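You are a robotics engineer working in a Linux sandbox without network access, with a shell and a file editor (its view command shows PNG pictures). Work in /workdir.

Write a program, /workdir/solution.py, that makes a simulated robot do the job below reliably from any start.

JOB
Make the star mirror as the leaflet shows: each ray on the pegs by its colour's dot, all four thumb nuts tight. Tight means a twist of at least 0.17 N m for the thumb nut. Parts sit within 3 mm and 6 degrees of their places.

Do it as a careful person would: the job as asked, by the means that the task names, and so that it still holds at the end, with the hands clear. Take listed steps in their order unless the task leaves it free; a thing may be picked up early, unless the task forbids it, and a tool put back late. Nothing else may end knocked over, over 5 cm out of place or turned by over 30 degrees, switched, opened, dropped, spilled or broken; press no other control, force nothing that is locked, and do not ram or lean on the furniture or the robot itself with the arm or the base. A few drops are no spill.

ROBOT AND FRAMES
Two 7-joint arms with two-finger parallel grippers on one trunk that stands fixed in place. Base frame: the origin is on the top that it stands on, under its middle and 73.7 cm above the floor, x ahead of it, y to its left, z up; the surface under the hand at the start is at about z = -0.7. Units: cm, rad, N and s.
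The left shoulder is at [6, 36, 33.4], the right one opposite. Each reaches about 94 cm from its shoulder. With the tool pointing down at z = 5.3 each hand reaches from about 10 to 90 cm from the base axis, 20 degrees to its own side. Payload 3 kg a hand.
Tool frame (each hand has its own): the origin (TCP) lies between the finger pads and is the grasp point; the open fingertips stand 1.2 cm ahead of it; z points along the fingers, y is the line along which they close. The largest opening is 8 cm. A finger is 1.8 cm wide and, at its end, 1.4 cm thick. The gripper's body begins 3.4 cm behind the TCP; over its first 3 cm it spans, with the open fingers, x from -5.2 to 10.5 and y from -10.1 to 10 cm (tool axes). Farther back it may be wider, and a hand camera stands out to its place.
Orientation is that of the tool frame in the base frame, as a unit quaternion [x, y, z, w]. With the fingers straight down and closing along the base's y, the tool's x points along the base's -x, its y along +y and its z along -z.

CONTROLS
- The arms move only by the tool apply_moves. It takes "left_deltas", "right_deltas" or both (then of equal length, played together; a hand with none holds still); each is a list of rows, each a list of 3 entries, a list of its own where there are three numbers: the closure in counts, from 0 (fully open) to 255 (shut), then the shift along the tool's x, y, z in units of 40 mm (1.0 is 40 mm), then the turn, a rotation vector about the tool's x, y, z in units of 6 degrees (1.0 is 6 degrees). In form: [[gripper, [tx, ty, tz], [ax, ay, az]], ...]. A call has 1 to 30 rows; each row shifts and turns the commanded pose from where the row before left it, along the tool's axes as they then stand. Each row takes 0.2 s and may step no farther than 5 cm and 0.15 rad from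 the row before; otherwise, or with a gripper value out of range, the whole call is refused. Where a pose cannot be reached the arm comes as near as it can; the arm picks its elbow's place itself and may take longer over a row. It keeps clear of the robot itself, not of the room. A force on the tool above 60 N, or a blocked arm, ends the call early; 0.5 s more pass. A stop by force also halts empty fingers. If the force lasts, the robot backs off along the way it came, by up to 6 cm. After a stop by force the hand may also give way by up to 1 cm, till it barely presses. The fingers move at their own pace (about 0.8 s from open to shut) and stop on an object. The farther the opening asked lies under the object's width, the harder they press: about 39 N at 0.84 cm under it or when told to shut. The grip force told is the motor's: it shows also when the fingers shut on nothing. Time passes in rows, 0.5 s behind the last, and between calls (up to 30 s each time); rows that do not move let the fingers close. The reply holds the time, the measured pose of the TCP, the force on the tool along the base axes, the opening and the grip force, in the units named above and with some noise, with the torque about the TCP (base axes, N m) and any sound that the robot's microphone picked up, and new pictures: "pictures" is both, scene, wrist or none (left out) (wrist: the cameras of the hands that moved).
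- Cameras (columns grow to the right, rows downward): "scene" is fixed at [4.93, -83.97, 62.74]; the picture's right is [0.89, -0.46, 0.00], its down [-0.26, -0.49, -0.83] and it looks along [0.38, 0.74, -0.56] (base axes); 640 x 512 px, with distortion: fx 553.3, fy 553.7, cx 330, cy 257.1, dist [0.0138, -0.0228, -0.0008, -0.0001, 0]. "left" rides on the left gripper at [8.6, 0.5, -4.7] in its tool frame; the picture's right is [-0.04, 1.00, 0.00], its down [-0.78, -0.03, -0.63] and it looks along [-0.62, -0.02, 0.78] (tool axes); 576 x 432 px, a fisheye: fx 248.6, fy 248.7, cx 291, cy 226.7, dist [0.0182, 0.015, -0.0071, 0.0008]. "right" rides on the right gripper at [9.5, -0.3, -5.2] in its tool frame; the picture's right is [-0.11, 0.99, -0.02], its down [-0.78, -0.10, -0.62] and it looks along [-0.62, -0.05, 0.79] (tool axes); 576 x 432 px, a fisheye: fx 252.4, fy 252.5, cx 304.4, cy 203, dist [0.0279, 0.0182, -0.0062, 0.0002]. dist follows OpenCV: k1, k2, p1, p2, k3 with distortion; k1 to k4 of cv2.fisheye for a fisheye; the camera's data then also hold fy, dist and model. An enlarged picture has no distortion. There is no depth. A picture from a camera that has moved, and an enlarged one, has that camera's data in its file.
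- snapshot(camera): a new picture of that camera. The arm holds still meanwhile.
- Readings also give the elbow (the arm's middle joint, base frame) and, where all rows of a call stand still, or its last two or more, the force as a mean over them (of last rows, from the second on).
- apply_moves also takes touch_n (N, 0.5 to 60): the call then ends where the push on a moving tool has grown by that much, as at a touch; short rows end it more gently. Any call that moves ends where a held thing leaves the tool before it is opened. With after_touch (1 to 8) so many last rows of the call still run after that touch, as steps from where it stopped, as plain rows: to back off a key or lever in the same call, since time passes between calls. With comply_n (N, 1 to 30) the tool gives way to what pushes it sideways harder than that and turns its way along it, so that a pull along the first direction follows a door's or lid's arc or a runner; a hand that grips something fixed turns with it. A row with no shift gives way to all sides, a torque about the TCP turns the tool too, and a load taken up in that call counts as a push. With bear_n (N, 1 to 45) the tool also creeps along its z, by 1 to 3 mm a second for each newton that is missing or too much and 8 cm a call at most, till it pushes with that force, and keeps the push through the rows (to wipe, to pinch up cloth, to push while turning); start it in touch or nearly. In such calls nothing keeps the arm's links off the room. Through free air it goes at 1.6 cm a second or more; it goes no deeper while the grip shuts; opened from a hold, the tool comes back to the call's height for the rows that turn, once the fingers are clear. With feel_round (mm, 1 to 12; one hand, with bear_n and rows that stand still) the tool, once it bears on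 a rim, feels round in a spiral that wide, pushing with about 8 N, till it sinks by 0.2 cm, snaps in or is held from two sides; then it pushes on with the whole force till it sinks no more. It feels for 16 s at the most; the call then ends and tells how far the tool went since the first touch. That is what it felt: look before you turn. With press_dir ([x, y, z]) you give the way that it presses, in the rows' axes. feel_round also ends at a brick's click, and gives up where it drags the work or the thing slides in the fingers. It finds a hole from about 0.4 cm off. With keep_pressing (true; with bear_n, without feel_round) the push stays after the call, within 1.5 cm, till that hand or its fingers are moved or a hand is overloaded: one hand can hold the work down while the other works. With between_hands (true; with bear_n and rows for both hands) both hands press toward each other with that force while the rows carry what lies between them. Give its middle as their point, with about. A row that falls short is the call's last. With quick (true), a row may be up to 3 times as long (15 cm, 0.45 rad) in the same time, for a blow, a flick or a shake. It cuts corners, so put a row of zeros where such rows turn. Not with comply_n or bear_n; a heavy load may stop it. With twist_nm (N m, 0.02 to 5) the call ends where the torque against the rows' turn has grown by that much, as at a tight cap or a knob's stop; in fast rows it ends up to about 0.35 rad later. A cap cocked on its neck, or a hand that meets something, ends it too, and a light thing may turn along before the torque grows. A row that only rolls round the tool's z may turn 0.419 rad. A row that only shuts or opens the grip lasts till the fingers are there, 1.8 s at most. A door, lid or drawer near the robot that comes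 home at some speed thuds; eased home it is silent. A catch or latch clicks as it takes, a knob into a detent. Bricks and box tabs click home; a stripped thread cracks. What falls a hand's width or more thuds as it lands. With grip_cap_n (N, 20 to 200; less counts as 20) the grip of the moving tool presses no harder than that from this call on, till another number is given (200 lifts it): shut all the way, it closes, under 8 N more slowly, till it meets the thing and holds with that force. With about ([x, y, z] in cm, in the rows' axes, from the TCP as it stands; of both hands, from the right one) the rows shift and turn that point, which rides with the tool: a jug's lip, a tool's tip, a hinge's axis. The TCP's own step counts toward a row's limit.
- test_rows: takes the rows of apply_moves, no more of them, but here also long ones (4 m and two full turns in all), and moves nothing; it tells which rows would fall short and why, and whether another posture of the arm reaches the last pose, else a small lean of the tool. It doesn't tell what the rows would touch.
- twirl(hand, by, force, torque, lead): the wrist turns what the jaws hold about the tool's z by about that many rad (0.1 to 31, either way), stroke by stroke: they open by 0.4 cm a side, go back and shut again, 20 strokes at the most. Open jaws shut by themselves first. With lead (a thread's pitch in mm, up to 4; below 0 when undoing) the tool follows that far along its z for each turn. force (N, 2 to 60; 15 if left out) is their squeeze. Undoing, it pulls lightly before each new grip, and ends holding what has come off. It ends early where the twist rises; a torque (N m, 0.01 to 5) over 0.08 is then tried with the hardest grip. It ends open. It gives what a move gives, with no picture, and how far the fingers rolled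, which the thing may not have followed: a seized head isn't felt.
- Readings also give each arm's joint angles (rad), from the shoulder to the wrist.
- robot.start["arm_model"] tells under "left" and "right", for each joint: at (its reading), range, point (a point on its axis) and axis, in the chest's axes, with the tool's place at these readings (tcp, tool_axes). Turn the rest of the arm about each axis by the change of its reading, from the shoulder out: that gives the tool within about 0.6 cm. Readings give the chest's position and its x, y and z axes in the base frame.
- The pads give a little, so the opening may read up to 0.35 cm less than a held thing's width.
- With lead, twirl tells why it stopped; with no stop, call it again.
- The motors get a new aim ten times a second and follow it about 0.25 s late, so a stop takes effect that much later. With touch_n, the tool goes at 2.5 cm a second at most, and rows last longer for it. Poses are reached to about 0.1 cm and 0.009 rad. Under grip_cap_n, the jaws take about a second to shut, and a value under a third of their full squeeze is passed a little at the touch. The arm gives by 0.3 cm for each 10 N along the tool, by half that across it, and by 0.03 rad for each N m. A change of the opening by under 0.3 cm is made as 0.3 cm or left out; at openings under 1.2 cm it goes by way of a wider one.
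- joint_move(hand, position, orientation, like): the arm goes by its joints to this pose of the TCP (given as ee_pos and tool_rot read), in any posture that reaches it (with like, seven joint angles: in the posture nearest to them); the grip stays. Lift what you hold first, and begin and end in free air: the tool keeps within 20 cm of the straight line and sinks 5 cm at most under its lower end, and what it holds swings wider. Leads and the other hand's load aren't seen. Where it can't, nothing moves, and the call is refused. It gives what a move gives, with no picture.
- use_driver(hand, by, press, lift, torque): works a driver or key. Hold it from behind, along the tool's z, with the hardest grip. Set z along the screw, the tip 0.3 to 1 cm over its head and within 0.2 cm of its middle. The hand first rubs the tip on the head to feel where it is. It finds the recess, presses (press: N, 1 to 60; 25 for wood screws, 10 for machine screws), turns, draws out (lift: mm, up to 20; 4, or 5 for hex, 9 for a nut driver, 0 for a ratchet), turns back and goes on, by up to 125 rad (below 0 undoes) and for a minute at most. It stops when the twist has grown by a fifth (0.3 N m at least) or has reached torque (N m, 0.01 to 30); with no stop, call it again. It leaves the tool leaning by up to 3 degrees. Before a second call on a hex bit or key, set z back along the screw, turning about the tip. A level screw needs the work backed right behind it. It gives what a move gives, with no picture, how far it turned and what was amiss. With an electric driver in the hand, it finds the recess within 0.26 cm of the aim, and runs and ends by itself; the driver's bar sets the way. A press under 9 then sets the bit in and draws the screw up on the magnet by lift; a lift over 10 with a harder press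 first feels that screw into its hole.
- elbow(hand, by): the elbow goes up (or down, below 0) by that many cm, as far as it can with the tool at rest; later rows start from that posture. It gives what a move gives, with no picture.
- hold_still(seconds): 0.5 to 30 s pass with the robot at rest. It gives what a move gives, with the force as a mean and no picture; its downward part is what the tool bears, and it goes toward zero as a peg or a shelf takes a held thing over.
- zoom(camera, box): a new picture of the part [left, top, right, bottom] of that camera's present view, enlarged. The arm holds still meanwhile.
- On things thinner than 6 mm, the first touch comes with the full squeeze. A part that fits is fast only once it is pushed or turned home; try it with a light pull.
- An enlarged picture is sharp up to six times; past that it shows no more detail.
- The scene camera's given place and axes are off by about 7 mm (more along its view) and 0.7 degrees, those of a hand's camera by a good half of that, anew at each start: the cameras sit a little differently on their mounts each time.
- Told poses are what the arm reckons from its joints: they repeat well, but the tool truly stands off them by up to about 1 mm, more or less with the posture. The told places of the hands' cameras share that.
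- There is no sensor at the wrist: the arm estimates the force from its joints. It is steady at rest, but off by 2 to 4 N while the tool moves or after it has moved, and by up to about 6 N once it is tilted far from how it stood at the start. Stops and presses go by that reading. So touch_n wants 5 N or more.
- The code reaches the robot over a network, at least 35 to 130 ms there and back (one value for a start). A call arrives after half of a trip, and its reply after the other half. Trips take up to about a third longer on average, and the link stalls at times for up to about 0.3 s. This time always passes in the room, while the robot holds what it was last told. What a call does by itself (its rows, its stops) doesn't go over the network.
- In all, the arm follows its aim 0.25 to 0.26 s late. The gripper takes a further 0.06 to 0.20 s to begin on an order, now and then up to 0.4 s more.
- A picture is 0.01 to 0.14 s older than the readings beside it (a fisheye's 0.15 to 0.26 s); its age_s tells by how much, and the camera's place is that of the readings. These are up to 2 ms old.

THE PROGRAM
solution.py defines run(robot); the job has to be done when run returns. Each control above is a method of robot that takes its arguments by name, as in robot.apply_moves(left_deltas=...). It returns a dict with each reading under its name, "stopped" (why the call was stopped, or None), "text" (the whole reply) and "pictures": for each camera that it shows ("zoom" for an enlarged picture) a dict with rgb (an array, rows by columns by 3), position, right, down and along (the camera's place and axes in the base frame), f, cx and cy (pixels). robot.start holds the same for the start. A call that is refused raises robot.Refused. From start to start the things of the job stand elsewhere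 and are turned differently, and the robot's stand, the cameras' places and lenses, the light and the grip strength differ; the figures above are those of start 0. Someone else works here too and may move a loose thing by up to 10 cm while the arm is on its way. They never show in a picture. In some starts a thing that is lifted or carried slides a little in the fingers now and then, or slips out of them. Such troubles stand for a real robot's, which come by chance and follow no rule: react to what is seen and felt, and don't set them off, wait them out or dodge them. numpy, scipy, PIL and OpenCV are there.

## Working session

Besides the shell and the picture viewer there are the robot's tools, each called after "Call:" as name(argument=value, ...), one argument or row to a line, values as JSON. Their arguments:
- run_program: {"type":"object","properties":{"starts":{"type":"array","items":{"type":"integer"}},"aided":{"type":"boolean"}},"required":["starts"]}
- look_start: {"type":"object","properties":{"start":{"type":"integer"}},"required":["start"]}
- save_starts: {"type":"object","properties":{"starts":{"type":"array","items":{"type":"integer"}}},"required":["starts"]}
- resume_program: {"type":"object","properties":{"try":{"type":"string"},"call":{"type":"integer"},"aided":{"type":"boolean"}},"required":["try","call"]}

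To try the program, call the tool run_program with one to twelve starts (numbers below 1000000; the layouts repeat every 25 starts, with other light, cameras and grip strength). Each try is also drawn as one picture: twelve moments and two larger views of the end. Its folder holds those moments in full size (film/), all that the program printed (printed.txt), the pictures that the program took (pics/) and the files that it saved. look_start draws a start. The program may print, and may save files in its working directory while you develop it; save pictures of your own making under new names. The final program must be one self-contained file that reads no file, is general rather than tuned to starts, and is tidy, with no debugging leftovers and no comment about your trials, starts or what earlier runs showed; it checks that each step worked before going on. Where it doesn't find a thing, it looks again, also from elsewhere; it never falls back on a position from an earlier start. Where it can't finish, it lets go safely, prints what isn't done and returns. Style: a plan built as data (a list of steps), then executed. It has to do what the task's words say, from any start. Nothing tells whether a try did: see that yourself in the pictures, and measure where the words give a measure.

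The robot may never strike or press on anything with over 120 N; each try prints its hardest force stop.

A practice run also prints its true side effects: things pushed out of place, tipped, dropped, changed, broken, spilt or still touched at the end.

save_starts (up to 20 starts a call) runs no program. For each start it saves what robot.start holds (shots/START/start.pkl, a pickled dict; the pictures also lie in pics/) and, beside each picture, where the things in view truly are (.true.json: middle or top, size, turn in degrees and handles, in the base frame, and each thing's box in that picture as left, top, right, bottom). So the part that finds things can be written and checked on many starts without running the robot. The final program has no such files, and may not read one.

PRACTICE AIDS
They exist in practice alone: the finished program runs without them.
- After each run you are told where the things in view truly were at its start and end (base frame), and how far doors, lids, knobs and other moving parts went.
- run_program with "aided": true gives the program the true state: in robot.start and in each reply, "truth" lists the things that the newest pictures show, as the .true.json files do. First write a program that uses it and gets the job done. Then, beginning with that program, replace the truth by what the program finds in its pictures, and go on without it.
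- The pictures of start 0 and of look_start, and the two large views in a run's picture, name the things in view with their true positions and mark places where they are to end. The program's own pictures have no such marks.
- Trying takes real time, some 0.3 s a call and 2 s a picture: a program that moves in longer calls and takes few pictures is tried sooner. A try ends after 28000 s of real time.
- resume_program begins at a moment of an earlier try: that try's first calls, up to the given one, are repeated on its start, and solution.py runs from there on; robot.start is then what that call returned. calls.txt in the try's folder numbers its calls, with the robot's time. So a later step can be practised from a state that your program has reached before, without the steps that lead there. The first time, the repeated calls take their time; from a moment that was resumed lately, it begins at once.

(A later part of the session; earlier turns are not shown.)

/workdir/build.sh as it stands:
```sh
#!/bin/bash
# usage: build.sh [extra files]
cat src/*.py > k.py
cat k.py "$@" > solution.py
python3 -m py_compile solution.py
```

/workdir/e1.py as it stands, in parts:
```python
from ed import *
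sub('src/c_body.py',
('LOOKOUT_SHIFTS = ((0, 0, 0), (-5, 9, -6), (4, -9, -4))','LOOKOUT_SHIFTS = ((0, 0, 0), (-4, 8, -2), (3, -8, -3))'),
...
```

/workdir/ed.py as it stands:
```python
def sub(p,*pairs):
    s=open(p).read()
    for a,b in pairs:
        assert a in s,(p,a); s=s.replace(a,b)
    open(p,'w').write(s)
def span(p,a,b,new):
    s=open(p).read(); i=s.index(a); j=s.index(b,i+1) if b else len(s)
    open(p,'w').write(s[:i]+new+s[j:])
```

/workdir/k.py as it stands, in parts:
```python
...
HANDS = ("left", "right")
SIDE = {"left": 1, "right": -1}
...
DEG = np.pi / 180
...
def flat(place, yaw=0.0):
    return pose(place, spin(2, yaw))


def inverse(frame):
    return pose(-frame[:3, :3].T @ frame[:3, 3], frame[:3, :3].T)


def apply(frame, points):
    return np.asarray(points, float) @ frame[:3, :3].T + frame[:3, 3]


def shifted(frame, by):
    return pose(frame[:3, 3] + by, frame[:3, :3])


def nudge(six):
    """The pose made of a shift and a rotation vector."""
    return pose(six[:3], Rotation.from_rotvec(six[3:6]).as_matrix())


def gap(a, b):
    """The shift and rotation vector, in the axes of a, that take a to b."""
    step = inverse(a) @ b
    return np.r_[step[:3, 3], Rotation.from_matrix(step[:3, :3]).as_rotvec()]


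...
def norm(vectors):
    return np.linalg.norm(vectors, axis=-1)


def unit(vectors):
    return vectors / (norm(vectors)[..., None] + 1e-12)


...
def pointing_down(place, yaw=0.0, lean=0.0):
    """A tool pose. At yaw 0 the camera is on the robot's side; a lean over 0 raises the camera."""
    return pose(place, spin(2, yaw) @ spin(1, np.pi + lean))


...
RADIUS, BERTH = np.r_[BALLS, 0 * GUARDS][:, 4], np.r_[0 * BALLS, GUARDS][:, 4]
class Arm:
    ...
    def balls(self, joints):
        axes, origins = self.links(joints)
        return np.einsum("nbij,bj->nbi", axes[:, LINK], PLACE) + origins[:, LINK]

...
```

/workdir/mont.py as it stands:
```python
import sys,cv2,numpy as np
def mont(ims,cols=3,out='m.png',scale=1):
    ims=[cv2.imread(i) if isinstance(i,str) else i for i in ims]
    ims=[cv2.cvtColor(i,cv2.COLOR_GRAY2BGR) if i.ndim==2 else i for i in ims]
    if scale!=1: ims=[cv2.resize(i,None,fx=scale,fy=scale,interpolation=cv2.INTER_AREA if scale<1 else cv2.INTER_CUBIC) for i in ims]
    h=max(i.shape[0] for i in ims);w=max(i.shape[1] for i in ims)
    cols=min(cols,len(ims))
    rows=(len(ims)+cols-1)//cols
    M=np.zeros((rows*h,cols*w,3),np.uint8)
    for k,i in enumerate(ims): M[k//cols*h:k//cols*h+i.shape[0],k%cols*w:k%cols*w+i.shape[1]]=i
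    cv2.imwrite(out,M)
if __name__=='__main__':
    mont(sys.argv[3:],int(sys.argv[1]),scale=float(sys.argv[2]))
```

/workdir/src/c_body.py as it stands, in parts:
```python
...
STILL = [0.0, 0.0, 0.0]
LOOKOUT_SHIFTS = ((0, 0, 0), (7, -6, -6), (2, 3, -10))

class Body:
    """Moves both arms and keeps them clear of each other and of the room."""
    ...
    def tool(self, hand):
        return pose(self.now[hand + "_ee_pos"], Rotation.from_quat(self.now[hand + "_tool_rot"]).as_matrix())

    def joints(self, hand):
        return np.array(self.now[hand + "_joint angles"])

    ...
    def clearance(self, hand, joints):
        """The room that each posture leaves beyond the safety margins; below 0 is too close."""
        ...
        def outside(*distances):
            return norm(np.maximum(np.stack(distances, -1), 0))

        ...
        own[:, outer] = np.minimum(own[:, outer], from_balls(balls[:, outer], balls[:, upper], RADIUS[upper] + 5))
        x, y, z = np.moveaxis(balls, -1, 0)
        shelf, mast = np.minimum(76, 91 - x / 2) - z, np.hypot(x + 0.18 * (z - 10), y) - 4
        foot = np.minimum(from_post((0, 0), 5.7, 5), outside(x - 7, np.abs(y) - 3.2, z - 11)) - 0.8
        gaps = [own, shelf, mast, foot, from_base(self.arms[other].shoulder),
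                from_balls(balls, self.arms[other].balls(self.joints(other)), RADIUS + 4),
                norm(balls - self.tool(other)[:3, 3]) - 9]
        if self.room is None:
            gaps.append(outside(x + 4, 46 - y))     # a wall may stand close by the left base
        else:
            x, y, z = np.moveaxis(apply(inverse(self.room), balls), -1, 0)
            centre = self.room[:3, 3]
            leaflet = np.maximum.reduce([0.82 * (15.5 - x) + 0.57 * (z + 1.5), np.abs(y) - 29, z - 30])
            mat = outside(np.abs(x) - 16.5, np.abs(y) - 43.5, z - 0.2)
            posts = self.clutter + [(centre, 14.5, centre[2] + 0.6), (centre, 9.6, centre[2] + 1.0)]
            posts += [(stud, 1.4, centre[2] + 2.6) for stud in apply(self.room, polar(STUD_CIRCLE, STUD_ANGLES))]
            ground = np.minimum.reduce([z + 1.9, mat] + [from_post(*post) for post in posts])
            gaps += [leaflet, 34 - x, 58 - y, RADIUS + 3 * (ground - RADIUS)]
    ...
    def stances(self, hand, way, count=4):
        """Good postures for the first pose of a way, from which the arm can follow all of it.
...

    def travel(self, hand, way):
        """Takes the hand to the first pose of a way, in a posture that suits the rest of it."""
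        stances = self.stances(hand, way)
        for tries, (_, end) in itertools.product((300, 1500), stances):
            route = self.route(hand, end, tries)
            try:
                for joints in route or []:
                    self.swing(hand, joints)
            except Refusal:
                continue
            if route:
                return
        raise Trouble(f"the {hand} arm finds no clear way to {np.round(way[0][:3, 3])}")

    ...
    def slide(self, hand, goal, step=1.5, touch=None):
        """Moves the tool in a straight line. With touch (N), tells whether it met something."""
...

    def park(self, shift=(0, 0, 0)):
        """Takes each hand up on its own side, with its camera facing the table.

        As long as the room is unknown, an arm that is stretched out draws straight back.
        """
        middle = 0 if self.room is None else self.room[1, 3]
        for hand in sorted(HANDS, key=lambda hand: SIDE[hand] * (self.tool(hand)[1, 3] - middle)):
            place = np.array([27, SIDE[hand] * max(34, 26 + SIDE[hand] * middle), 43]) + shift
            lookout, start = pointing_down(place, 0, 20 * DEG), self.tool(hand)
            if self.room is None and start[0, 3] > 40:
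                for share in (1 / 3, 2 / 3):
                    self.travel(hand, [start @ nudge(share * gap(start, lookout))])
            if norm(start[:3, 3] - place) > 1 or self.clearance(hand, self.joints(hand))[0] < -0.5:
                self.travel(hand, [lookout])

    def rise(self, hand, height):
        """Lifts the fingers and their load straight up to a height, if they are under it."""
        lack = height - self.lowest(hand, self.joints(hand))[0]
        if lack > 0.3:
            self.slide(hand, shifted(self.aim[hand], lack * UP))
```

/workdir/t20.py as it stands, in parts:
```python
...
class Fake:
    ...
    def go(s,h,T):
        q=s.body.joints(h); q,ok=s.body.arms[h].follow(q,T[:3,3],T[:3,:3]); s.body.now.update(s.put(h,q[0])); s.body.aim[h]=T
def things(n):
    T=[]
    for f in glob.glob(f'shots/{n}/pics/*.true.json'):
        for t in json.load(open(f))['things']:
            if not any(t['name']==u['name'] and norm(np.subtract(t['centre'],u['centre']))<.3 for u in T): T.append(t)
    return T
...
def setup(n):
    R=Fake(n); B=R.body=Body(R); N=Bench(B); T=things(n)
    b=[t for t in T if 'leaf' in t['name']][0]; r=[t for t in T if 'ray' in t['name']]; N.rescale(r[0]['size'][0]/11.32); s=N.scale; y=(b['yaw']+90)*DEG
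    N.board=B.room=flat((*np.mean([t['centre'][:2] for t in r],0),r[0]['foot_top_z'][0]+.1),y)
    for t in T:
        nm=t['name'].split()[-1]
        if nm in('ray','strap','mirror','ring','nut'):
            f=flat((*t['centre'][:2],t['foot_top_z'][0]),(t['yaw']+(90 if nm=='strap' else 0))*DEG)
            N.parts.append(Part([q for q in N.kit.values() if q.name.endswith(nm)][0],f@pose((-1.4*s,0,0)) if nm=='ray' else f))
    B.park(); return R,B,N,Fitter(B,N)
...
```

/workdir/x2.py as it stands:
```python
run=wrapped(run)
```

```bash
cd /workdir && python3 - <<'E'
from ed import *
p='src/c_body.py'
s=open(p).read()
a=s.index('    def park('); b=s.index('    def rise(')
s=s[:a]+'''    def park(self, shift=(0, 0, 0)):
        """Takes each hand up on its own side, with its camera facing the table.

        As long as the room is unknown, an arm that is stretched out first draws back low, to before its own base.
        """
        middle = 0 if self.room is None else self.room[1, 3]
        for hand in sorted(HANDS, key=lambda hand: SIDE[hand] * (self.tool(hand)[1, 3] - middle)):
            side = SIDE[hand]
            if self.room is None and self.tool(hand)[0, 3] > 44:
                self.slide(hand, pointing_down((41, side * 38, 30)), 3)
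            place = np.array([27, side * max(34, 26 + side * middle), 43])
            lookouts = [pointing_down(place + by, 0, 20 * DEG) for by in (shift, (0, 0, 0), (0, -side * 9, 0))]
            lookout = next((tool for tool in lookouts if self.stances(hand, [tool], 1)), lookouts[0])
            if norm(gap(lookout, self.tool(hand))) > 1 or self.clearance(hand, self.joints(hand))[0] < -0.5:
                self.travel(hand, [lookout])

'''+s[b:]
open(p,'w').write(s)
sub(p,('''            gaps.append(outside(x + 4, 46 - y))     # a wall may stand close by the left base
''','''            leftmost = (self.arms["left"].balls(self.joints("left"))[0, :, 1] + RADIUS).max()
            gaps += [leftmost + 3 - y, outside(x + 4, 46 - y)]      # a wall may stand close by the left arm
'''))
E
./build.sh dev.py x2.py
cat > t46.py <<'E'
from t20 import *
for n in map(int,sys.argv[1:]):
    R=Fake(n); B=R.body=Body(R); T=things(n)
    b=[t for t in T if 'leaf' in t['name']][0]; r=[t for t in T if 'ray' in t['name']]
    room=flat((*np.mean([t['centre'][:2] for t in r],0),r[0]['foot_top_z'][0]+.1),(b['yaw']+90)*DEG)
    worst=[]; jm=R.joint_move
    def spy(hand,like,**k):
        q=np.linspace(B.joints(hand),like,20); old=B.room; B.room=room; c=B.clearance(hand,q).min(); B.room=old
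        worst.append((c,(60-apply(inverse(room),B.arms[hand].balls(q))[...,1]-RADIUS).min())); return jm(hand,like=like,**k)
    R.joint_move=spy
    def sl(h,goal,step=1):
        s=B.tool(h); w=gap(s,goal)
        for u in np.linspace(0,1,15):
            R.go(h,s@nudge(u*w)); worst.append((9,(60-apply(inverse(room),B.arms[h].balls(B.joints(h)))[...,1]-RADIUS).min()))
    B.slide=sl
    try:
        t=time.time(); B.park(); print(n,R.n,np.min(worst,0),B.joints('left'),B.joints('right'),end=' ')
        for s in LOOKOUT_SHIFTS: B.park(s)
        B.room=room
        for s in LOOKOUT_SHIFTS: B.park(s)
        print(R.n,np.min(worst,0),'%.1f'%(time.time()-t))
    except Trouble as e: print(n,e)
E
python3 t46.py $(seq 0 17); python3 t20.py 0 0 13 17 15
```

```text
0 2 [1.86 5.31] [-0.31 -0.91  0.25  2.51  0.14  1.87 -0.17] [-0.25 -0.9   0.21  2.52  0.12  1.86 -0.13] 12 [1.71 5.31] 0.3
1 2 [ 2.1 19.4] [-0.31 -0.91  0.25  2.51  0.14  1.87 -0.17] [ 0.39 -0.9  -0.21  2.52 -0.07  1.85  0.27] 12 [ 1.71 19.4 ] 0.3
2 2 [1.88 8.07] [-0.31 -0.91  0.25  2.51  0.14  1.87 -0.17] [ 0.39 -0.9  -0.21  2.52 -0.07  1.85  0.27] 12 [1.72 8.07] 0.3
3 2 [ 1.12 10.98] [-0.31 -0.91  0.25  2.51  0.14  1.87 -0.17] [ 0.39 -0.9  -0.21  2.52 -0.08  1.85  0.27] 12 [ 1.12 10.98] 0.3
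4 2 [ 1.88 14.6 ] [-0.31 -0.91  0.25  2.51  0.14  1.87 -0.17] [ 0.39 -0.9  -0.21  2.52 -0.08  1.85  0.27] 12 [ 1.72 14.6 ] 0.3
5 2 [ 1.91 13.6 ] [-0.31 -0.91  0.25  2.51  0.14  1.87 -0.17] [ 0.39 -0.9  -0.21  2.52 -0.07  1.85  0.27] 12 [ 1.73 13.6 ] 0.3
6 2 [ 2.01 13.77] [-0.31 -0.91  0.25  2.51  0.14  1.87 -0.17] [ 0.39 -0.9  -0.21  2.52 -0.08  1.85  0.27] 12 [ 1.72 13.77] 0.3
7 2 [ 1.94 24.93] [-0.31 -0.91  0.25  2.51  0.14  1.87 -0.17] [ 0.39 -0.9  -0.21  2.52 -0.07  1.85  0.27] 12 [ 1.73 20.75] 0.3
8 2 [2.37 4.7 ] [-0.31 -0.91  0.25  2.51  0.14  1.87 -0.17] [ 0.39 -0.9  -0.21  2.52 -0.07  1.85  0.27] 12 [1.71 4.7 ] 0.3
9 2 [ 1.88 10.72] [-0.31 -0.91  0.25  2.51  0.14  1.87 -0.17] [ 0.39 -0.9  -0.21  2.52 -0.08  1.85  0.27] 12 [ 1.72 10.72] 0.3
10 2 [ 2.37 24.13] [-0.31 -0.91  0.25  2.51  0.14  1.87 -0.17] [ 0.39 -0.9  -0.21  2.52 -0.07  1.85  0.27] 12 [ 1.72 20.61] 0.3
11 2 [ 2.12 13.23] [-0.31 -0.91  0.25  2.51  0.14  1.87 -0.17] [ 0.39 -0.9  -0.21  2.52 -0.08  1.85  0.27] 12 [ 1.73 13.23] 0.4
12 2 [ 1.9  13.72] [-0.31 -0.91  0.25  2.51  0.14  1.87 -0.17] [ 0.39 -0.9  -0.21  2.52 -0.08  1.85  0.27] 12 [ 1.71 13.72] 0.3
13 2 [-5.59 13.17] [-0.31 -0.91  0.25  2.51  0.14  1.87 -0.17] [ 0.39 -0.9  -0.21  2.52 -0.07  1.85  0.27] 11 [-5.59 13.17] 0.3
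14 2 [ 1.94 10.62] [-0.31 -0.91  0.25  2.51  0.14  1.87 -0.17] [ 0.39 -0.9  -0.21  2.52 -0.08  1.85  0.27] 12 [ 1.69 10.62] 0.3
15 2 [ 0.63 25.06] [-0.31 -0.91  0.25  2.51  0.14  1.87 -0.17] [ 0.39 -0.9  -0.21  2.52 -0.07  1.85  0.27] 12 [ 0.63 21.27] 0.3
16 2 [ 1.49 11.49] [-0.31 -0.91  0.25  2.51  0.14  1.87 -0.17] [ 0.39 -0.9  -0.21  2.52 -0.07  1.85  0.27] 12 [ 1.49 11.49] 0.3
17 2 [-4.81 -2.81] [-0.31 -0.91  0.25  2.51  0.14  1.87 -0.17] [-0.25 -0.9   0.21  2.52  0.12  1.86 -0.13] 12 [-4.81 -2.81] 0.3
13 high mirror left [  1.8  -13.9    1.15] [ 0.85  0.45  0.57  2.44 -1.42  0.07 -2.25] [ 0.7   0.13  0.13  2.62 -0.26  0.73 -0.25] [ 1.    2.    9.15  0.    0.   20.    5.97  0.11]Traceback (most recent call last):
  File "/workdir/t20.py", line 38, in <module>
    R,B,N,F=setup(n); seats=[s.seat for s in make_plan(['pink']*8) if s.action=='fit']; home=dict(B.now)
            ~~~~~^^^
  File "/workdir/t20.py", line 34, in setup
    B.park(); return R,B,N,Fitter(B,N)
    ~~~~~~^^
  File "/workdir/k.py", line 494, in park
    self.travel(hand, [lookout])
    ~~~~~~~~~~~^^^^^^^^^^^^^^^^^
  File "/workdir/k.py", line 414, in travel
    raise Trouble(f"the {hand} arm finds no clear way to {np.round(way[0][:3, 3])}")
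k.Trouble: the left arm finds no clear way to [27. 34. 43.]
```

```bash
cd /workdir && python3 mont.py 3 1 shots/6/pics/000_scene.png shots/13/pics/000_scene.png shots/17/pics/000_scene.png runs/035_start17/film/$(ls runs/035_start17/film | sed -n 1p) runs/035_start17/film/$(ls runs/035_start17/film | sed -n 12p) runs/035_start13/film/$(ls runs/035_start13/film | sed -n 1p); ls runs/035_start17/film; head -20 runs/035_start17/calls.txt; cat runs/035_start17/printed.txt
```

```text
00_0s.png
01_0s.png
02_7s.png
03_7s.png
04_7s.png
05_7s.png
06_13s.png
07_13s.png
08_13s.png
09_13s.png
10_15s.png
11_15s.png
1 5.0 s apply_moves
2 6.9 s apply_moves
3 9.0 s apply_moves
4 10.9 s joint_move
5 13.0 s joint_move
6 14.9 s joint_move
Trouble: stopped in row 15 (left hand): the arm was blocked (forearm on something outside); the commanded pose is now the measured one
Trouble: stopped in row 3 (left hand): the arm was blocked (forearm on something outside); the commanded pose is now the measured one
Trouble: stopped in row 3 (left hand): the arm was blocked; the commanded pose is now the measured one
Not done: the whole assembly, since the kit could not be made out.
Trouble: stopped (left hand): the arm was blocked (forearm on something outside); the commanded pose is now the measured one
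Trouble: stopped (left hand): the arm was blocked (forearm on something outside); the commanded pose is now the measured one
Trouble: stopped (left hand): the arm was blocked (forearm on something outside); the commanded pose is now the measured one
The hands are lifted off the work, but not parked.
```

View /workdir/m.png

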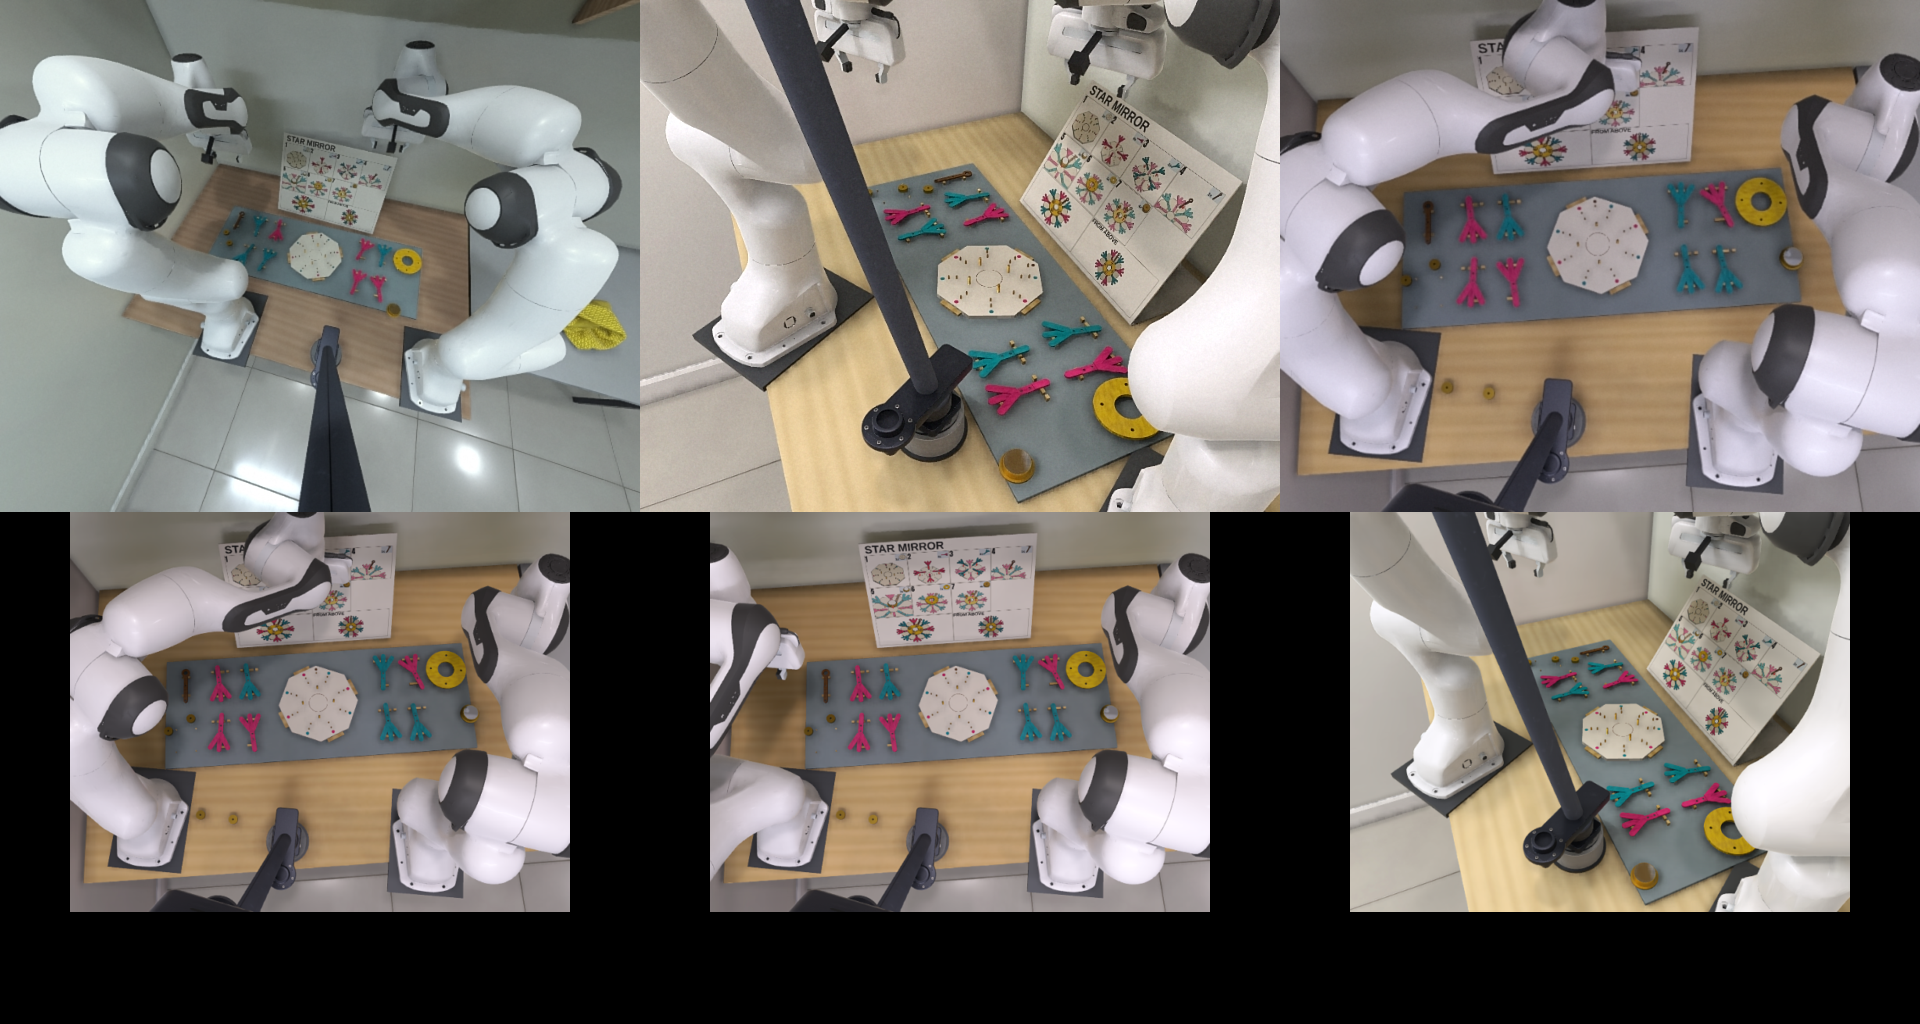

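```bash
cd /workdir && python3 - <<'E'
from ed import *
p='src/c_body.py'
sub(p,('''first draws back low, to before its own base.''','''first draws back low, toward its base.'''),
('''            side = SIDE[hand]
            if self.room is None and self.tool(hand)[0, 3] > 44:
                self.slide(hand, pointing_down((41, side * 38, 30)), 3)
''','''            side, reach = SIDE[hand], (self.tool(hand)[:3, 3] - self.arms[hand].shoulder) * (1, 1, 0)
            if self.room is None and norm(reach) > 44:
                self.slide(hand, shifted(self.aim[hand], 43 * unit(reach) - reach), 3)
'''))
sub('t20.py',("N.board=B.room=flat(","B.slide=lambda h,g,step=1:[R.go(h,s@nudge(u*w)) for s,w in [(B.tool(h),gap(B.tool(h),g))] for u in np.linspace(0,1,15)]; B.park(); N.board=B.room=flat("))
E
./build.sh dev.py x2.py
python3 t46.py $(seq 0 17); python3 t20.py 0 0 13 17 15
```

```text
0 3 [-0.13  5.66] [-0.31 -0.91  0.25  2.51  0.14  1.87 -0.17] [ 0.39 -0.9  -0.21  2.52 -0.08  1.85  0.27] 13 [-0.13  5.66] 0.4
1 2 [ 0.42 19.4 ] [-0.31 -0.91  0.25  2.51  0.14  1.87 -0.17] [ 0.39 -0.9  -0.21  2.52 -0.07  1.85  0.27] 12 [ 0.42 19.4 ] 0.3
2 3 [-0.09 10.44] [-0.31 -0.91  0.25  2.51  0.14  1.87 -0.17] [ 0.39 -0.9  -0.21  2.52 -0.07  1.85  0.27] 13 [-0.09 10.33] 0.4
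3 2 [ 0.44 10.98] [-0.31 -0.91  0.25  2.51  0.14  1.87 -0.17] [ 0.39 -0.9  -0.21  2.52 -0.08  1.85  0.27] 12 [ 0.44 10.98] 0.3
4 2 [ 0.1  19.38] [-0.31 -0.91  0.25  2.51  0.14  1.87 -0.17] [ 0.39 -0.9  -0.21  2.52 -0.08  1.85  0.27] 12 [ 0.1  17.34] 0.3
5 2 [ 0.34 14.08] [-0.31 -0.91  0.25  2.51  0.14  1.87 -0.17] [ 0.39 -0.9  -0.21  2.52 -0.07  1.85  0.27] 12 [ 0.34 14.08] 0.3
6 3 [-0.01 13.77] [-0.31 -0.91  0.25  2.51  0.14  1.87 -0.17] [ 0.39 -0.9  -0.21  2.52 -0.08  1.85  0.27] 13 [-0.01 13.77] 0.4
7 3 [ 0.   24.93] [-0.31 -0.91  0.25  2.51  0.14  1.87 -0.17] [ 0.39 -0.9  -0.21  2.52 -0.07  1.85  0.27] 13 [ 0.   20.75] 0.3
8 2 [0.35 4.7 ] [-0.31 -0.91  0.25  2.51  0.14  1.87 -0.17] [ 0.39 -0.9  -0.21  2.52 -0.07  1.85  0.27] 12 [0.35 4.7 ] 0.3
9 2 [ 0.11 12.08] [-0.31 -0.91  0.25  2.51  0.14  1.87 -0.17] [ 0.39 -0.9  -0.21  2.52 -0.08  1.85  0.27] 12 [ 0.11 12.08] 0.3
10 3 [ 0.4  24.13] [-0.31 -0.91  0.25  2.51  0.14  1.87 -0.17] [ 0.39 -0.9  -0.21  2.52 -0.07  1.85  0.27] 13 [ 0.4  20.61] 0.4
11 2 [ 0.35 13.26] [-0.31 -0.91  0.25  2.51  0.14  1.87 -0.17] [ 0.39 -0.9  -0.21  2.52 -0.08  1.85  0.27] 12 [ 0.35 13.26] 0.3
12 2 [ 0.18 16.87] [-0.31 -0.91  0.25  2.51  0.14  1.87 -0.17] [ 0.39 -0.9  -0.21  2.52 -0.08  1.85  0.27] 12 [ 0.18 15.89] 0.3
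13 3 [ 0.06 13.17] [-0.31 -0.91  0.25  2.51  0.14  1.87 -0.17] [ 0.39 -0.9  -0.21  2.52 -0.07  1.85  0.27] 12 [-5.59 13.17] 0.3
14 2 [ 0.24 10.62] [-0.31 -0.91  0.25  2.51  0.14  1.87 -0.17] [ 0.39 -0.9  -0.21  2.52 -0.08  1.85  0.27] 12 [ 0.24 10.62] 0.3
15 2 [ 0.18 25.06] [-0.31 -0.91  0.25  2.51  0.14  1.87 -0.17] [ 0.39 -0.9  -0.21  2.52 -0.07  1.85  0.27] 12 [ 0.18 21.27] 0.3
16 2 [ 0.32 11.49] [-0.31 -0.91  0.25  2.51  0.14  1.87 -0.17] [ 0.39 -0.9  -0.21  2.52 -0.07  1.85  0.27] 12 [ 0.32 11.49] 0.3
17 3 [-0.03  1.97] [-0.31 -0.91  0.25  2.51  0.14  1.87 -0.17] [-0.25 -0.9   0.21  2.52  0.12  1.86 -0.13] 13 [-0.03  1.97] 0.3
13 high mirror left [  1.8  -13.9    1.15] [ 0.85  0.45  0.57  2.44 -1.42  0.07 -2.25] [ 0.7   0.13  0.13  2.62 -0.26  0.73 -0.25] [ 1.    2.    9.15  0.    0.   20.    5.89  0.11]
17 park pink ray [40.63 23.06  1.68] the left arm finds no clear way to [27. 34. 43.] [ 0.95  0.47 -0.11  2.14  0.09  0.54 -2.61] 17.3s
17 park pink ray [ 33.53 -23.95   1.68] the left arm finds no clear way to [27. 34. 43.] [ 0.98  0.24  0.03  2.53 -0.02  0.37  0.79] 17.1s
17 park pink ray [27.17 12.14  1.68] the left arm finds no clear way to [27. 34. 43.] [ 0.98  0.24  0.03  2.53 -0.02  0.37  0.79] 17.3s
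17 park pink ray [41.83 15.16  1.68] the left arm finds no clear way to [27. 34. 43.] [ 0.87  0.27 -0.07  2.49  0.05  0.39 -1.05] 16.3s
17 park thumb nut [ 4.7  23.1   0.51] the left arm finds no clear way to [27. 34. 43.] [ 1.29  0.86 -0.2   1.42 -0.29  1.65 -0.49] 14.5s
17 park thumb nut [29.8  29.3   1.31] the left arm finds no clear way to [27. 34. 43.] [ 0.95  0.2  -0.05  2.59  0.29  0.19 -0.53] 16.3s
17 park thumb nut [25.8  34.7   1.31] the left arm finds no clear way to [27. 34. 43.] [ 0.86  0.31 -0.01  2.4   0.2   0.27 -0.49] 15.4s
15 high thumb nut left [18.8  44.    0.53] [-0.88  0.09 -0.09  2.88  0.38  1.05  0.07] [ 0.8   0.49 -0.01  2.05 -0.17  1.48 -0.13] [ 1.    1.68 10.64  0.    0.   51.    1.97  0.1 ]
38 moves len top flip flip lean tchoose troute
[1.03 1.88 9.09 0.08 0.   2.39 0.66 0.11]
[[ 1.    1.98  8.82  0.    0.    0.    0.3   0.1 ]
 [ 1.    3.24 10.39  0.    0.    3.    1.68  0.14]
 [ 2.    4.16 11.49  1.    0.   51.    5.89  0.17]]
```

```bash
cd /workdir && python3 - <<'E'
from ed import *
p='src/c_body.py'
sub(p,('''            place = np.array([27, side * max(34, 26 + side * middle), 43])
            lookouts = [pointing_down(place + by, 0, 20 * DEG) for by in (shift, (0, 0, 0), (0, -side * 9, 0))]
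            lookout = next((tool for tool in lookouts if self.stances(hand, [tool], 1)), lookouts[0])
            if norm(gap(lookout, self.tool(hand))) > 1 or self.clearance(hand, self.joints(hand))[0] < -0.5:
                self.travel(hand, [lookout])
''','''            places = (LOOKOUTS + shift + (0, max(0, side * middle - 8), 0)) * (1, side, 1)
            if norm(places - self.tool(hand)[:3, 3]).min() > 1 or self.clearance(hand, self.joints(hand))[0] < -0.5:
                self.travel(hand, *([pointing_down(place, 0, 20 * DEG)] for place in places))
'''),
('''LOOKOUT_SHIFTS = (''','''LOOKOUTS = np.array([(27, 34, 43), (40, 29, 33), (27, 25, 43)])     # for the left hand, the best first
LOOKOUT_SHIFTS = ('''),
('''    def travel(self, hand, way):
        """Takes the hand to the first pose of a way, in a posture that suits the rest of it."""
        stances = self.stances(hand, way)
''','''    def travel(self, hand, way, *other_ways):
        """Takes the hand to the first pose of a way, or else of another, in a posture that suits the rest of it."""
        stances = [stance for option in (way, *other_ways) for stance in self.stances(hand, option)]
'''))
E
./build.sh dev.py x2.py
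python3 t46.py $(seq 0 17) | cut -c1-20,60-; time python3 t20.py 0 0 13 17
```

```text
0 3 [-0.13  5.66] [-7] [ 0.39 -0.9  -0.21  2.52 -0.08  1.85  0.27] 13 [-0.13  5.66] 0.5
1 2 [ 0.42 19.4 ] [-7] [ 0.39 -0.9  -0.21  2.52 -0.07  1.85  0.27] 12 [ 0.42 19.4 ] 0.4
2 3 [-0.09 10.44] [-7] [ 0.39 -0.9  -0.21  2.52 -0.07  1.85  0.27] 13 [-0.09 10.33] 0.5
3 2 [ 0.44 10.98] [-7] [ 0.39 -0.9  -0.21  2.52 -0.08  1.85  0.27] 12 [ 0.44 10.98] 0.4
4 2 [ 0.1  19.38] [-7] [ 0.39 -0.9  -0.21  2.52 -0.08  1.85  0.27] 12 [ 0.1  17.34] 0.4
5 2 [ 0.34 14.08] [-7] [ 0.39 -0.9  -0.21  2.52 -0.07  1.85  0.27] 12 [ 0.34 14.08] 0.4
6 3 [-0.01 13.77] [-7] [ 0.39 -0.9  -0.21  2.52 -0.08  1.85  0.27] 13 [-0.01 13.77] 0.4
7 3 [ 0.   24.93] [-7] [ 0.39 -0.9  -0.21  2.52 -0.07  1.85  0.27] 13 [ 0.   20.75] 0.4
8 2 [0.35 4.7 ] [-0. [ 0.39 -0.9  -0.21  2.52 -0.07  1.85  0.27] 12 [0.35 4.7 ] 0.4
9 2 [ 0.11 12.08] [-7] [ 0.39 -0.9  -0.21  2.52 -0.08  1.85  0.27] 12 [ 0.11 12.08] 0.4
10 3 [ 0.4  24.13] [17] [ 0.39 -0.9  -0.21  2.52 -0.07  1.85  0.27] 13 [ 0.4  20.61] 0.4
11 2 [ 0.35 13.26] [17] [ 0.39 -0.9  -0.21  2.52 -0.08  1.85  0.27] 12 [ 0.35 13.26] 0.4
12 2 [ 0.18 16.87] [17] [ 0.39 -0.9  -0.21  2.52 -0.08  1.85  0.27] 12 [ 0.18 15.89] 0.4
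13 3 [ 0.06 13.17] [17] [ 0.39 -0.9  -0.21  2.52 -0.07  1.85  0.27] 14 [-1.66 13.17] 0.4
14 2 [ 0.24 10.62] [17] [ 0.39 -0.9  -0.21  2.52 -0.08  1.85  0.27] 12 [ 0.24 10.62] 0.4
15 2 [ 0.18 25.06] [17] [ 0.39 -0.9  -0.21  2.52 -0.07  1.85  0.27] 12 [ 0.18 21.27] 0.4
16 2 [ 0.32 11.49] [17] [ 0.39 -0.9  -0.21  2.52 -0.07  1.85  0.27] 12 [ 0.32 11.49] 0.4
17 3 [-0.03  1.97] [17] [-0.25 -0.9   0.21  2.52  0.12  1.86 -0.13] 13 [-0.03  1.97] 0.4
13 high mirror left [  1.8  -13.9    1.15] [ 0.85  0.45  0.57  2.44 -1.42  0.07 -2.25] [ 0.7   0.13  0.13  2.62 -0.26  0.73 -0.25] [ 1.    2.    9.15  0.    0.   20.    5.95  0.1 ]
17 high thumb nut left [ 4.7  23.1   0.51] [ 1.8   0.07 -0.55  2.94  0.39  1.04  0.03] [ 1.29  0.86 -0.2   1.42 -0.29  1.65 -0.49] [ 2.    1.52 10.59  0.    0.   51.    1.99  3.23]
30 moves len top flip flip lean tchoose troute
[1.1  1.8  9.18 0.13 0.   3.7  0.73 1.23]
[[ 1.    2.02  8.82  0.    0.    0.    0.24  0.1 ]
 [ 1.1   3.01 10.55  1.    0.   10.    1.99  4.65]
 [ 2.    3.32 14.23  1.    0.   51.    5.95  4.99]]
real	1m0.451s
user	1m0.369s
sys	0m0.276s
```

Call:
run_program(
  starts=[13,17,12],
)

```text
start 13: the program ran to its end; ended at 1149 s after 976 calls; force stops 0; side effects: none; picture: runs/038_start13/film.png
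truly, at the start (base frame, cm): forked ray middle [38.3, 36.9, 1.3], turned 152.0 degrees; forked ray middle [34.7, 30.3, 1.3], turned -26.0 degrees; forked ray middle [12.4, -7.7, 1.3], turned 148.0 degrees; forked ray middle [28.3, -8.4, 1.3], turned 135.0 degrees; forked ray middle [23.6, -14.9, 1.3], turned -34.0 degrees; forked ray middle [16.4, -1.5, 1.3], turned 148.0 degrees; forked ray middle [46.8, 22.6, 1.3], turned -20.0 degrees; forked ray middle [50.5, 29.9, 1.3], turned 140.0 degrees; hanger strap middle [55.4, 37.4, 1.3], turned -121.0 degrees; round mirror middle [1.8, -13.9, 1.1], turned 104.0 degrees; clamp ring middle [19.5, -22.7, 1.4], turned 30.0 degrees; thumb nut middle [27.9, 42.9, 0.1], turned -115.0 degrees; thumb nut middle [38.7, 49.3, 1.0], turned -32.0 degrees; thumb nut middle [48.0, 39.0, 1.0], turned -110.0 degrees; thumb nut middle [44.9, 44.0, 1.0], turned -50.0 degrees; leaflet middle [55.7, -2.4, 12.7], turned -120.0 degrees
truly, at the end (base frame, cm): forked ray middle [39.1, 9.6, 1.4], turned -7.0 degrees; forked ray middle [37.7, 15.4, 1.4], turned 35.0 degrees; forked ray middle [30.0, 3.0, 1.4], turned -100.0 degrees; forked ray middle [24.9, 6.2, 1.4], turned -144.0 degrees; forked ray middle [23.5, 12.1, 1.4], turned 170.0 degrees; forked ray middle [35.9, 4.3, 1.4], turned -55.0 degrees; forked ray middle [32.5, 18.6, 1.4], turned 81.0 degrees; forked ray middle [26.7, 17.3, 1.4], turned 125.0 degrees; hanger strap middle [38.4, 6.4, 1.4], turned -121.0 degrees; round mirror middle [31.3, 10.9, 1.9], turned -42.0 degrees; clamp ring middle [31.3, 10.8, 1.8], turned -122.0 degrees; thumb nut middle [34.8, 8.6, 2.7], turned 66.0 degrees; thumb nut middle [27.8, 13.0, 2.7], turned 50.0 degrees; thumb nut middle [29.1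, 7.4, 2.7], turned -5.0 degrees; thumb nut middle [33.5, 14.3, 2.7], turned -34.0 degrees

start 17: the program ran to its end; ended at 504 s after 394 calls; force stops 0; side effects: none; picture: runs/038_start17/film.png
truly, at the start (base frame, cm): forked ray middle [26.7, 20.7, 1.7], turned -177.0 degrees; forked ray middle [47.5, -21.9, 1.7], turned 3.0 degrees; forked ray middle [40.4, 23.0, 1.7], turned -166.0 degrees; forked ray middle [33.3, -24.0, 1.7], turned -168.0 degrees; forked ray middle [27.4, 12.2, 1.7], turned 15.0 degrees; forked ray middle [41.6, 15.1, 1.7], turned -165.0 degrees; forked ray middle [48.2, -30.5, 1.7], turned 29.0 degrees; forked ray middle [33.9, -31.7, 1.7], turned -164.0 degrees; hanger strap middle [39.0, 32.1, 1.7], turned -81.0 degrees; round mirror middle [37.7, -46.1, 1.5], turned 40.0 degrees; clamp ring middle [49.6, -39.2, 1.8], turned 91.0 degrees; thumb nut middle [4.3, 14.5, 0.5], turned -56.0 degrees; thumb nut middle [4.7, 23.1, 0.5], turned -33.0 degrees; thumb nut middle [29.8, 29.3, 1.4], turned 143.0 degrees; thumb nut middle [25.8, 34.7, 1.4], turned 140.0 degrees; leaflet middle [65.1, -0.4, 13.7], turned -81.0 degrees
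truly, at the end (base frame, cm): forked ray middle [28.9, -8.5, 1.8], turned -149.0 degrees; forked ray middle [47.5, -21.8, 1.7], turned 3.0 degrees; forked ray middle [44.2, -0.6, 1.8], turned 28.0 degrees; forked ray middle [33.3, -24.0, 1.7], turned -168.0 degrees; forked ray middle [33.1, 2.4, 1.8], turned 120.0 degrees; forked ray middle [41.6, 15.1, 1.7], turned -165.0 degrees; forked ray middle [48.1, -30.5, 1.7], turned 29.0 degrees; forked ray middle [33.9, -31.7, 1.7], turned -164.0 degrees; hanger strap middle [39.0, 32.1, 1.7], turned -81.0 degrees; round mirror middle [37.6, -46.0, 1.5], turned 40.0 degrees; clamp ring middle [49.6, -39.1, 1.8], turned 91.0 degrees; thumb nut middle [4.3, 14.5, 0.5], turned -56.0 degrees; thumb nut middle [4.7, 23.1, 0.5], turned -33.0 degrees; thumb nut middle [29.8, 29.3, 1.4], turned 143.0 degrees; thumb nut middle [25.8, 34.8, 1.4], turned 140.0 degrees

start 12: the program ran to its end; ended at 1147 s after 927 calls; force stops 0; side effects: none; picture: runs/038_start12/film.png
truly, at the start (base frame, cm): forked ray middle [32.4, 21.6, 0.8], turned 163.0 degrees; forked ray middle [48.1, 28.9, 0.8], turned 175.0 degrees; forked ray middle [28.7, -15.9, 0.8], turned 6.0 degrees; forked ray middle [43.9, -17.1, 0.8], turned -6.0 degrees; forked ray middle [42.5, -25.6, 0.8], turned 173.0 degrees; forked ray middle [33.1, 30.0, 0.8], turned 7.0 degrees; forked ray middle [46.9, 20.8, 0.8], turned 1.0 degrees; forked ray middle [28.4, -23.9, 0.8], turned -9.0 degrees; hanger strap middle [47.9, 38.6, 0.8], turned -86.0 degrees; round mirror middle [28.2, -32.0, 0.7], turned 103.0 degrees; clamp ring middle [42.0, -35.4, 0.9], turned -65.0 degrees; thumb nut middle [26.9, 38.8, 0.5], turned 122.0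 degrees; thumb nut middle [24.7, 48.9, -0.4], turned 138.0 degrees; thumb nut middle [34.0, 37.7, 0.5], turned -12.0 degrees; thumb nut middle [34.4, 44.3, 0.5], turned -162.0 degrees; leaflet middle [64.8, 0.2, 11.6], turned -97.0 degrees
truly, at the end (base frame, cm): forked ray middle [35.4, 10.3, 0.9], turned 105.0 degrees; forked ray middle [30.4, 6.4, 0.9], turned 150.0 degrees; forked ray middle [29.7, 0.1, 0.9], turned -164.0 degrees; forked ray middle [45.0, -1.7, 0.9], turned -29.0 degrees; forked ray middle [40.0, -5.6, 0.9], turned -74.0 degrees; forked ray middle [41.7, 9.6, 0.9], turned 60.0 degrees; forked ray middle [45.7, 4.7, 0.9], turned 16.0 degrees; forked ray middle [33.7, -4.9, 0.9], turned -119.0 degrees; hanger strap middle [46.3, 1.4, 0.9], turned -97.0 degrees; round mirror middle [37.7, 2.3, 1.5], turned -14.0 degrees; clamp ring middle [37.7, 2.3, 1.4], turned -96.0 degrees; thumb nut middle [38.2, 6.6, 2.3], turned 79.0 degrees; thumb nut middle [42.0, 1.9, 2.3], turned 177.0 degrees; thumb nut middle [37.3, -1.9, 2.3], turned -156.0 degrees; thumb nut middle [33.5, 2.8, 2.3], turned -32.0 degrees
```

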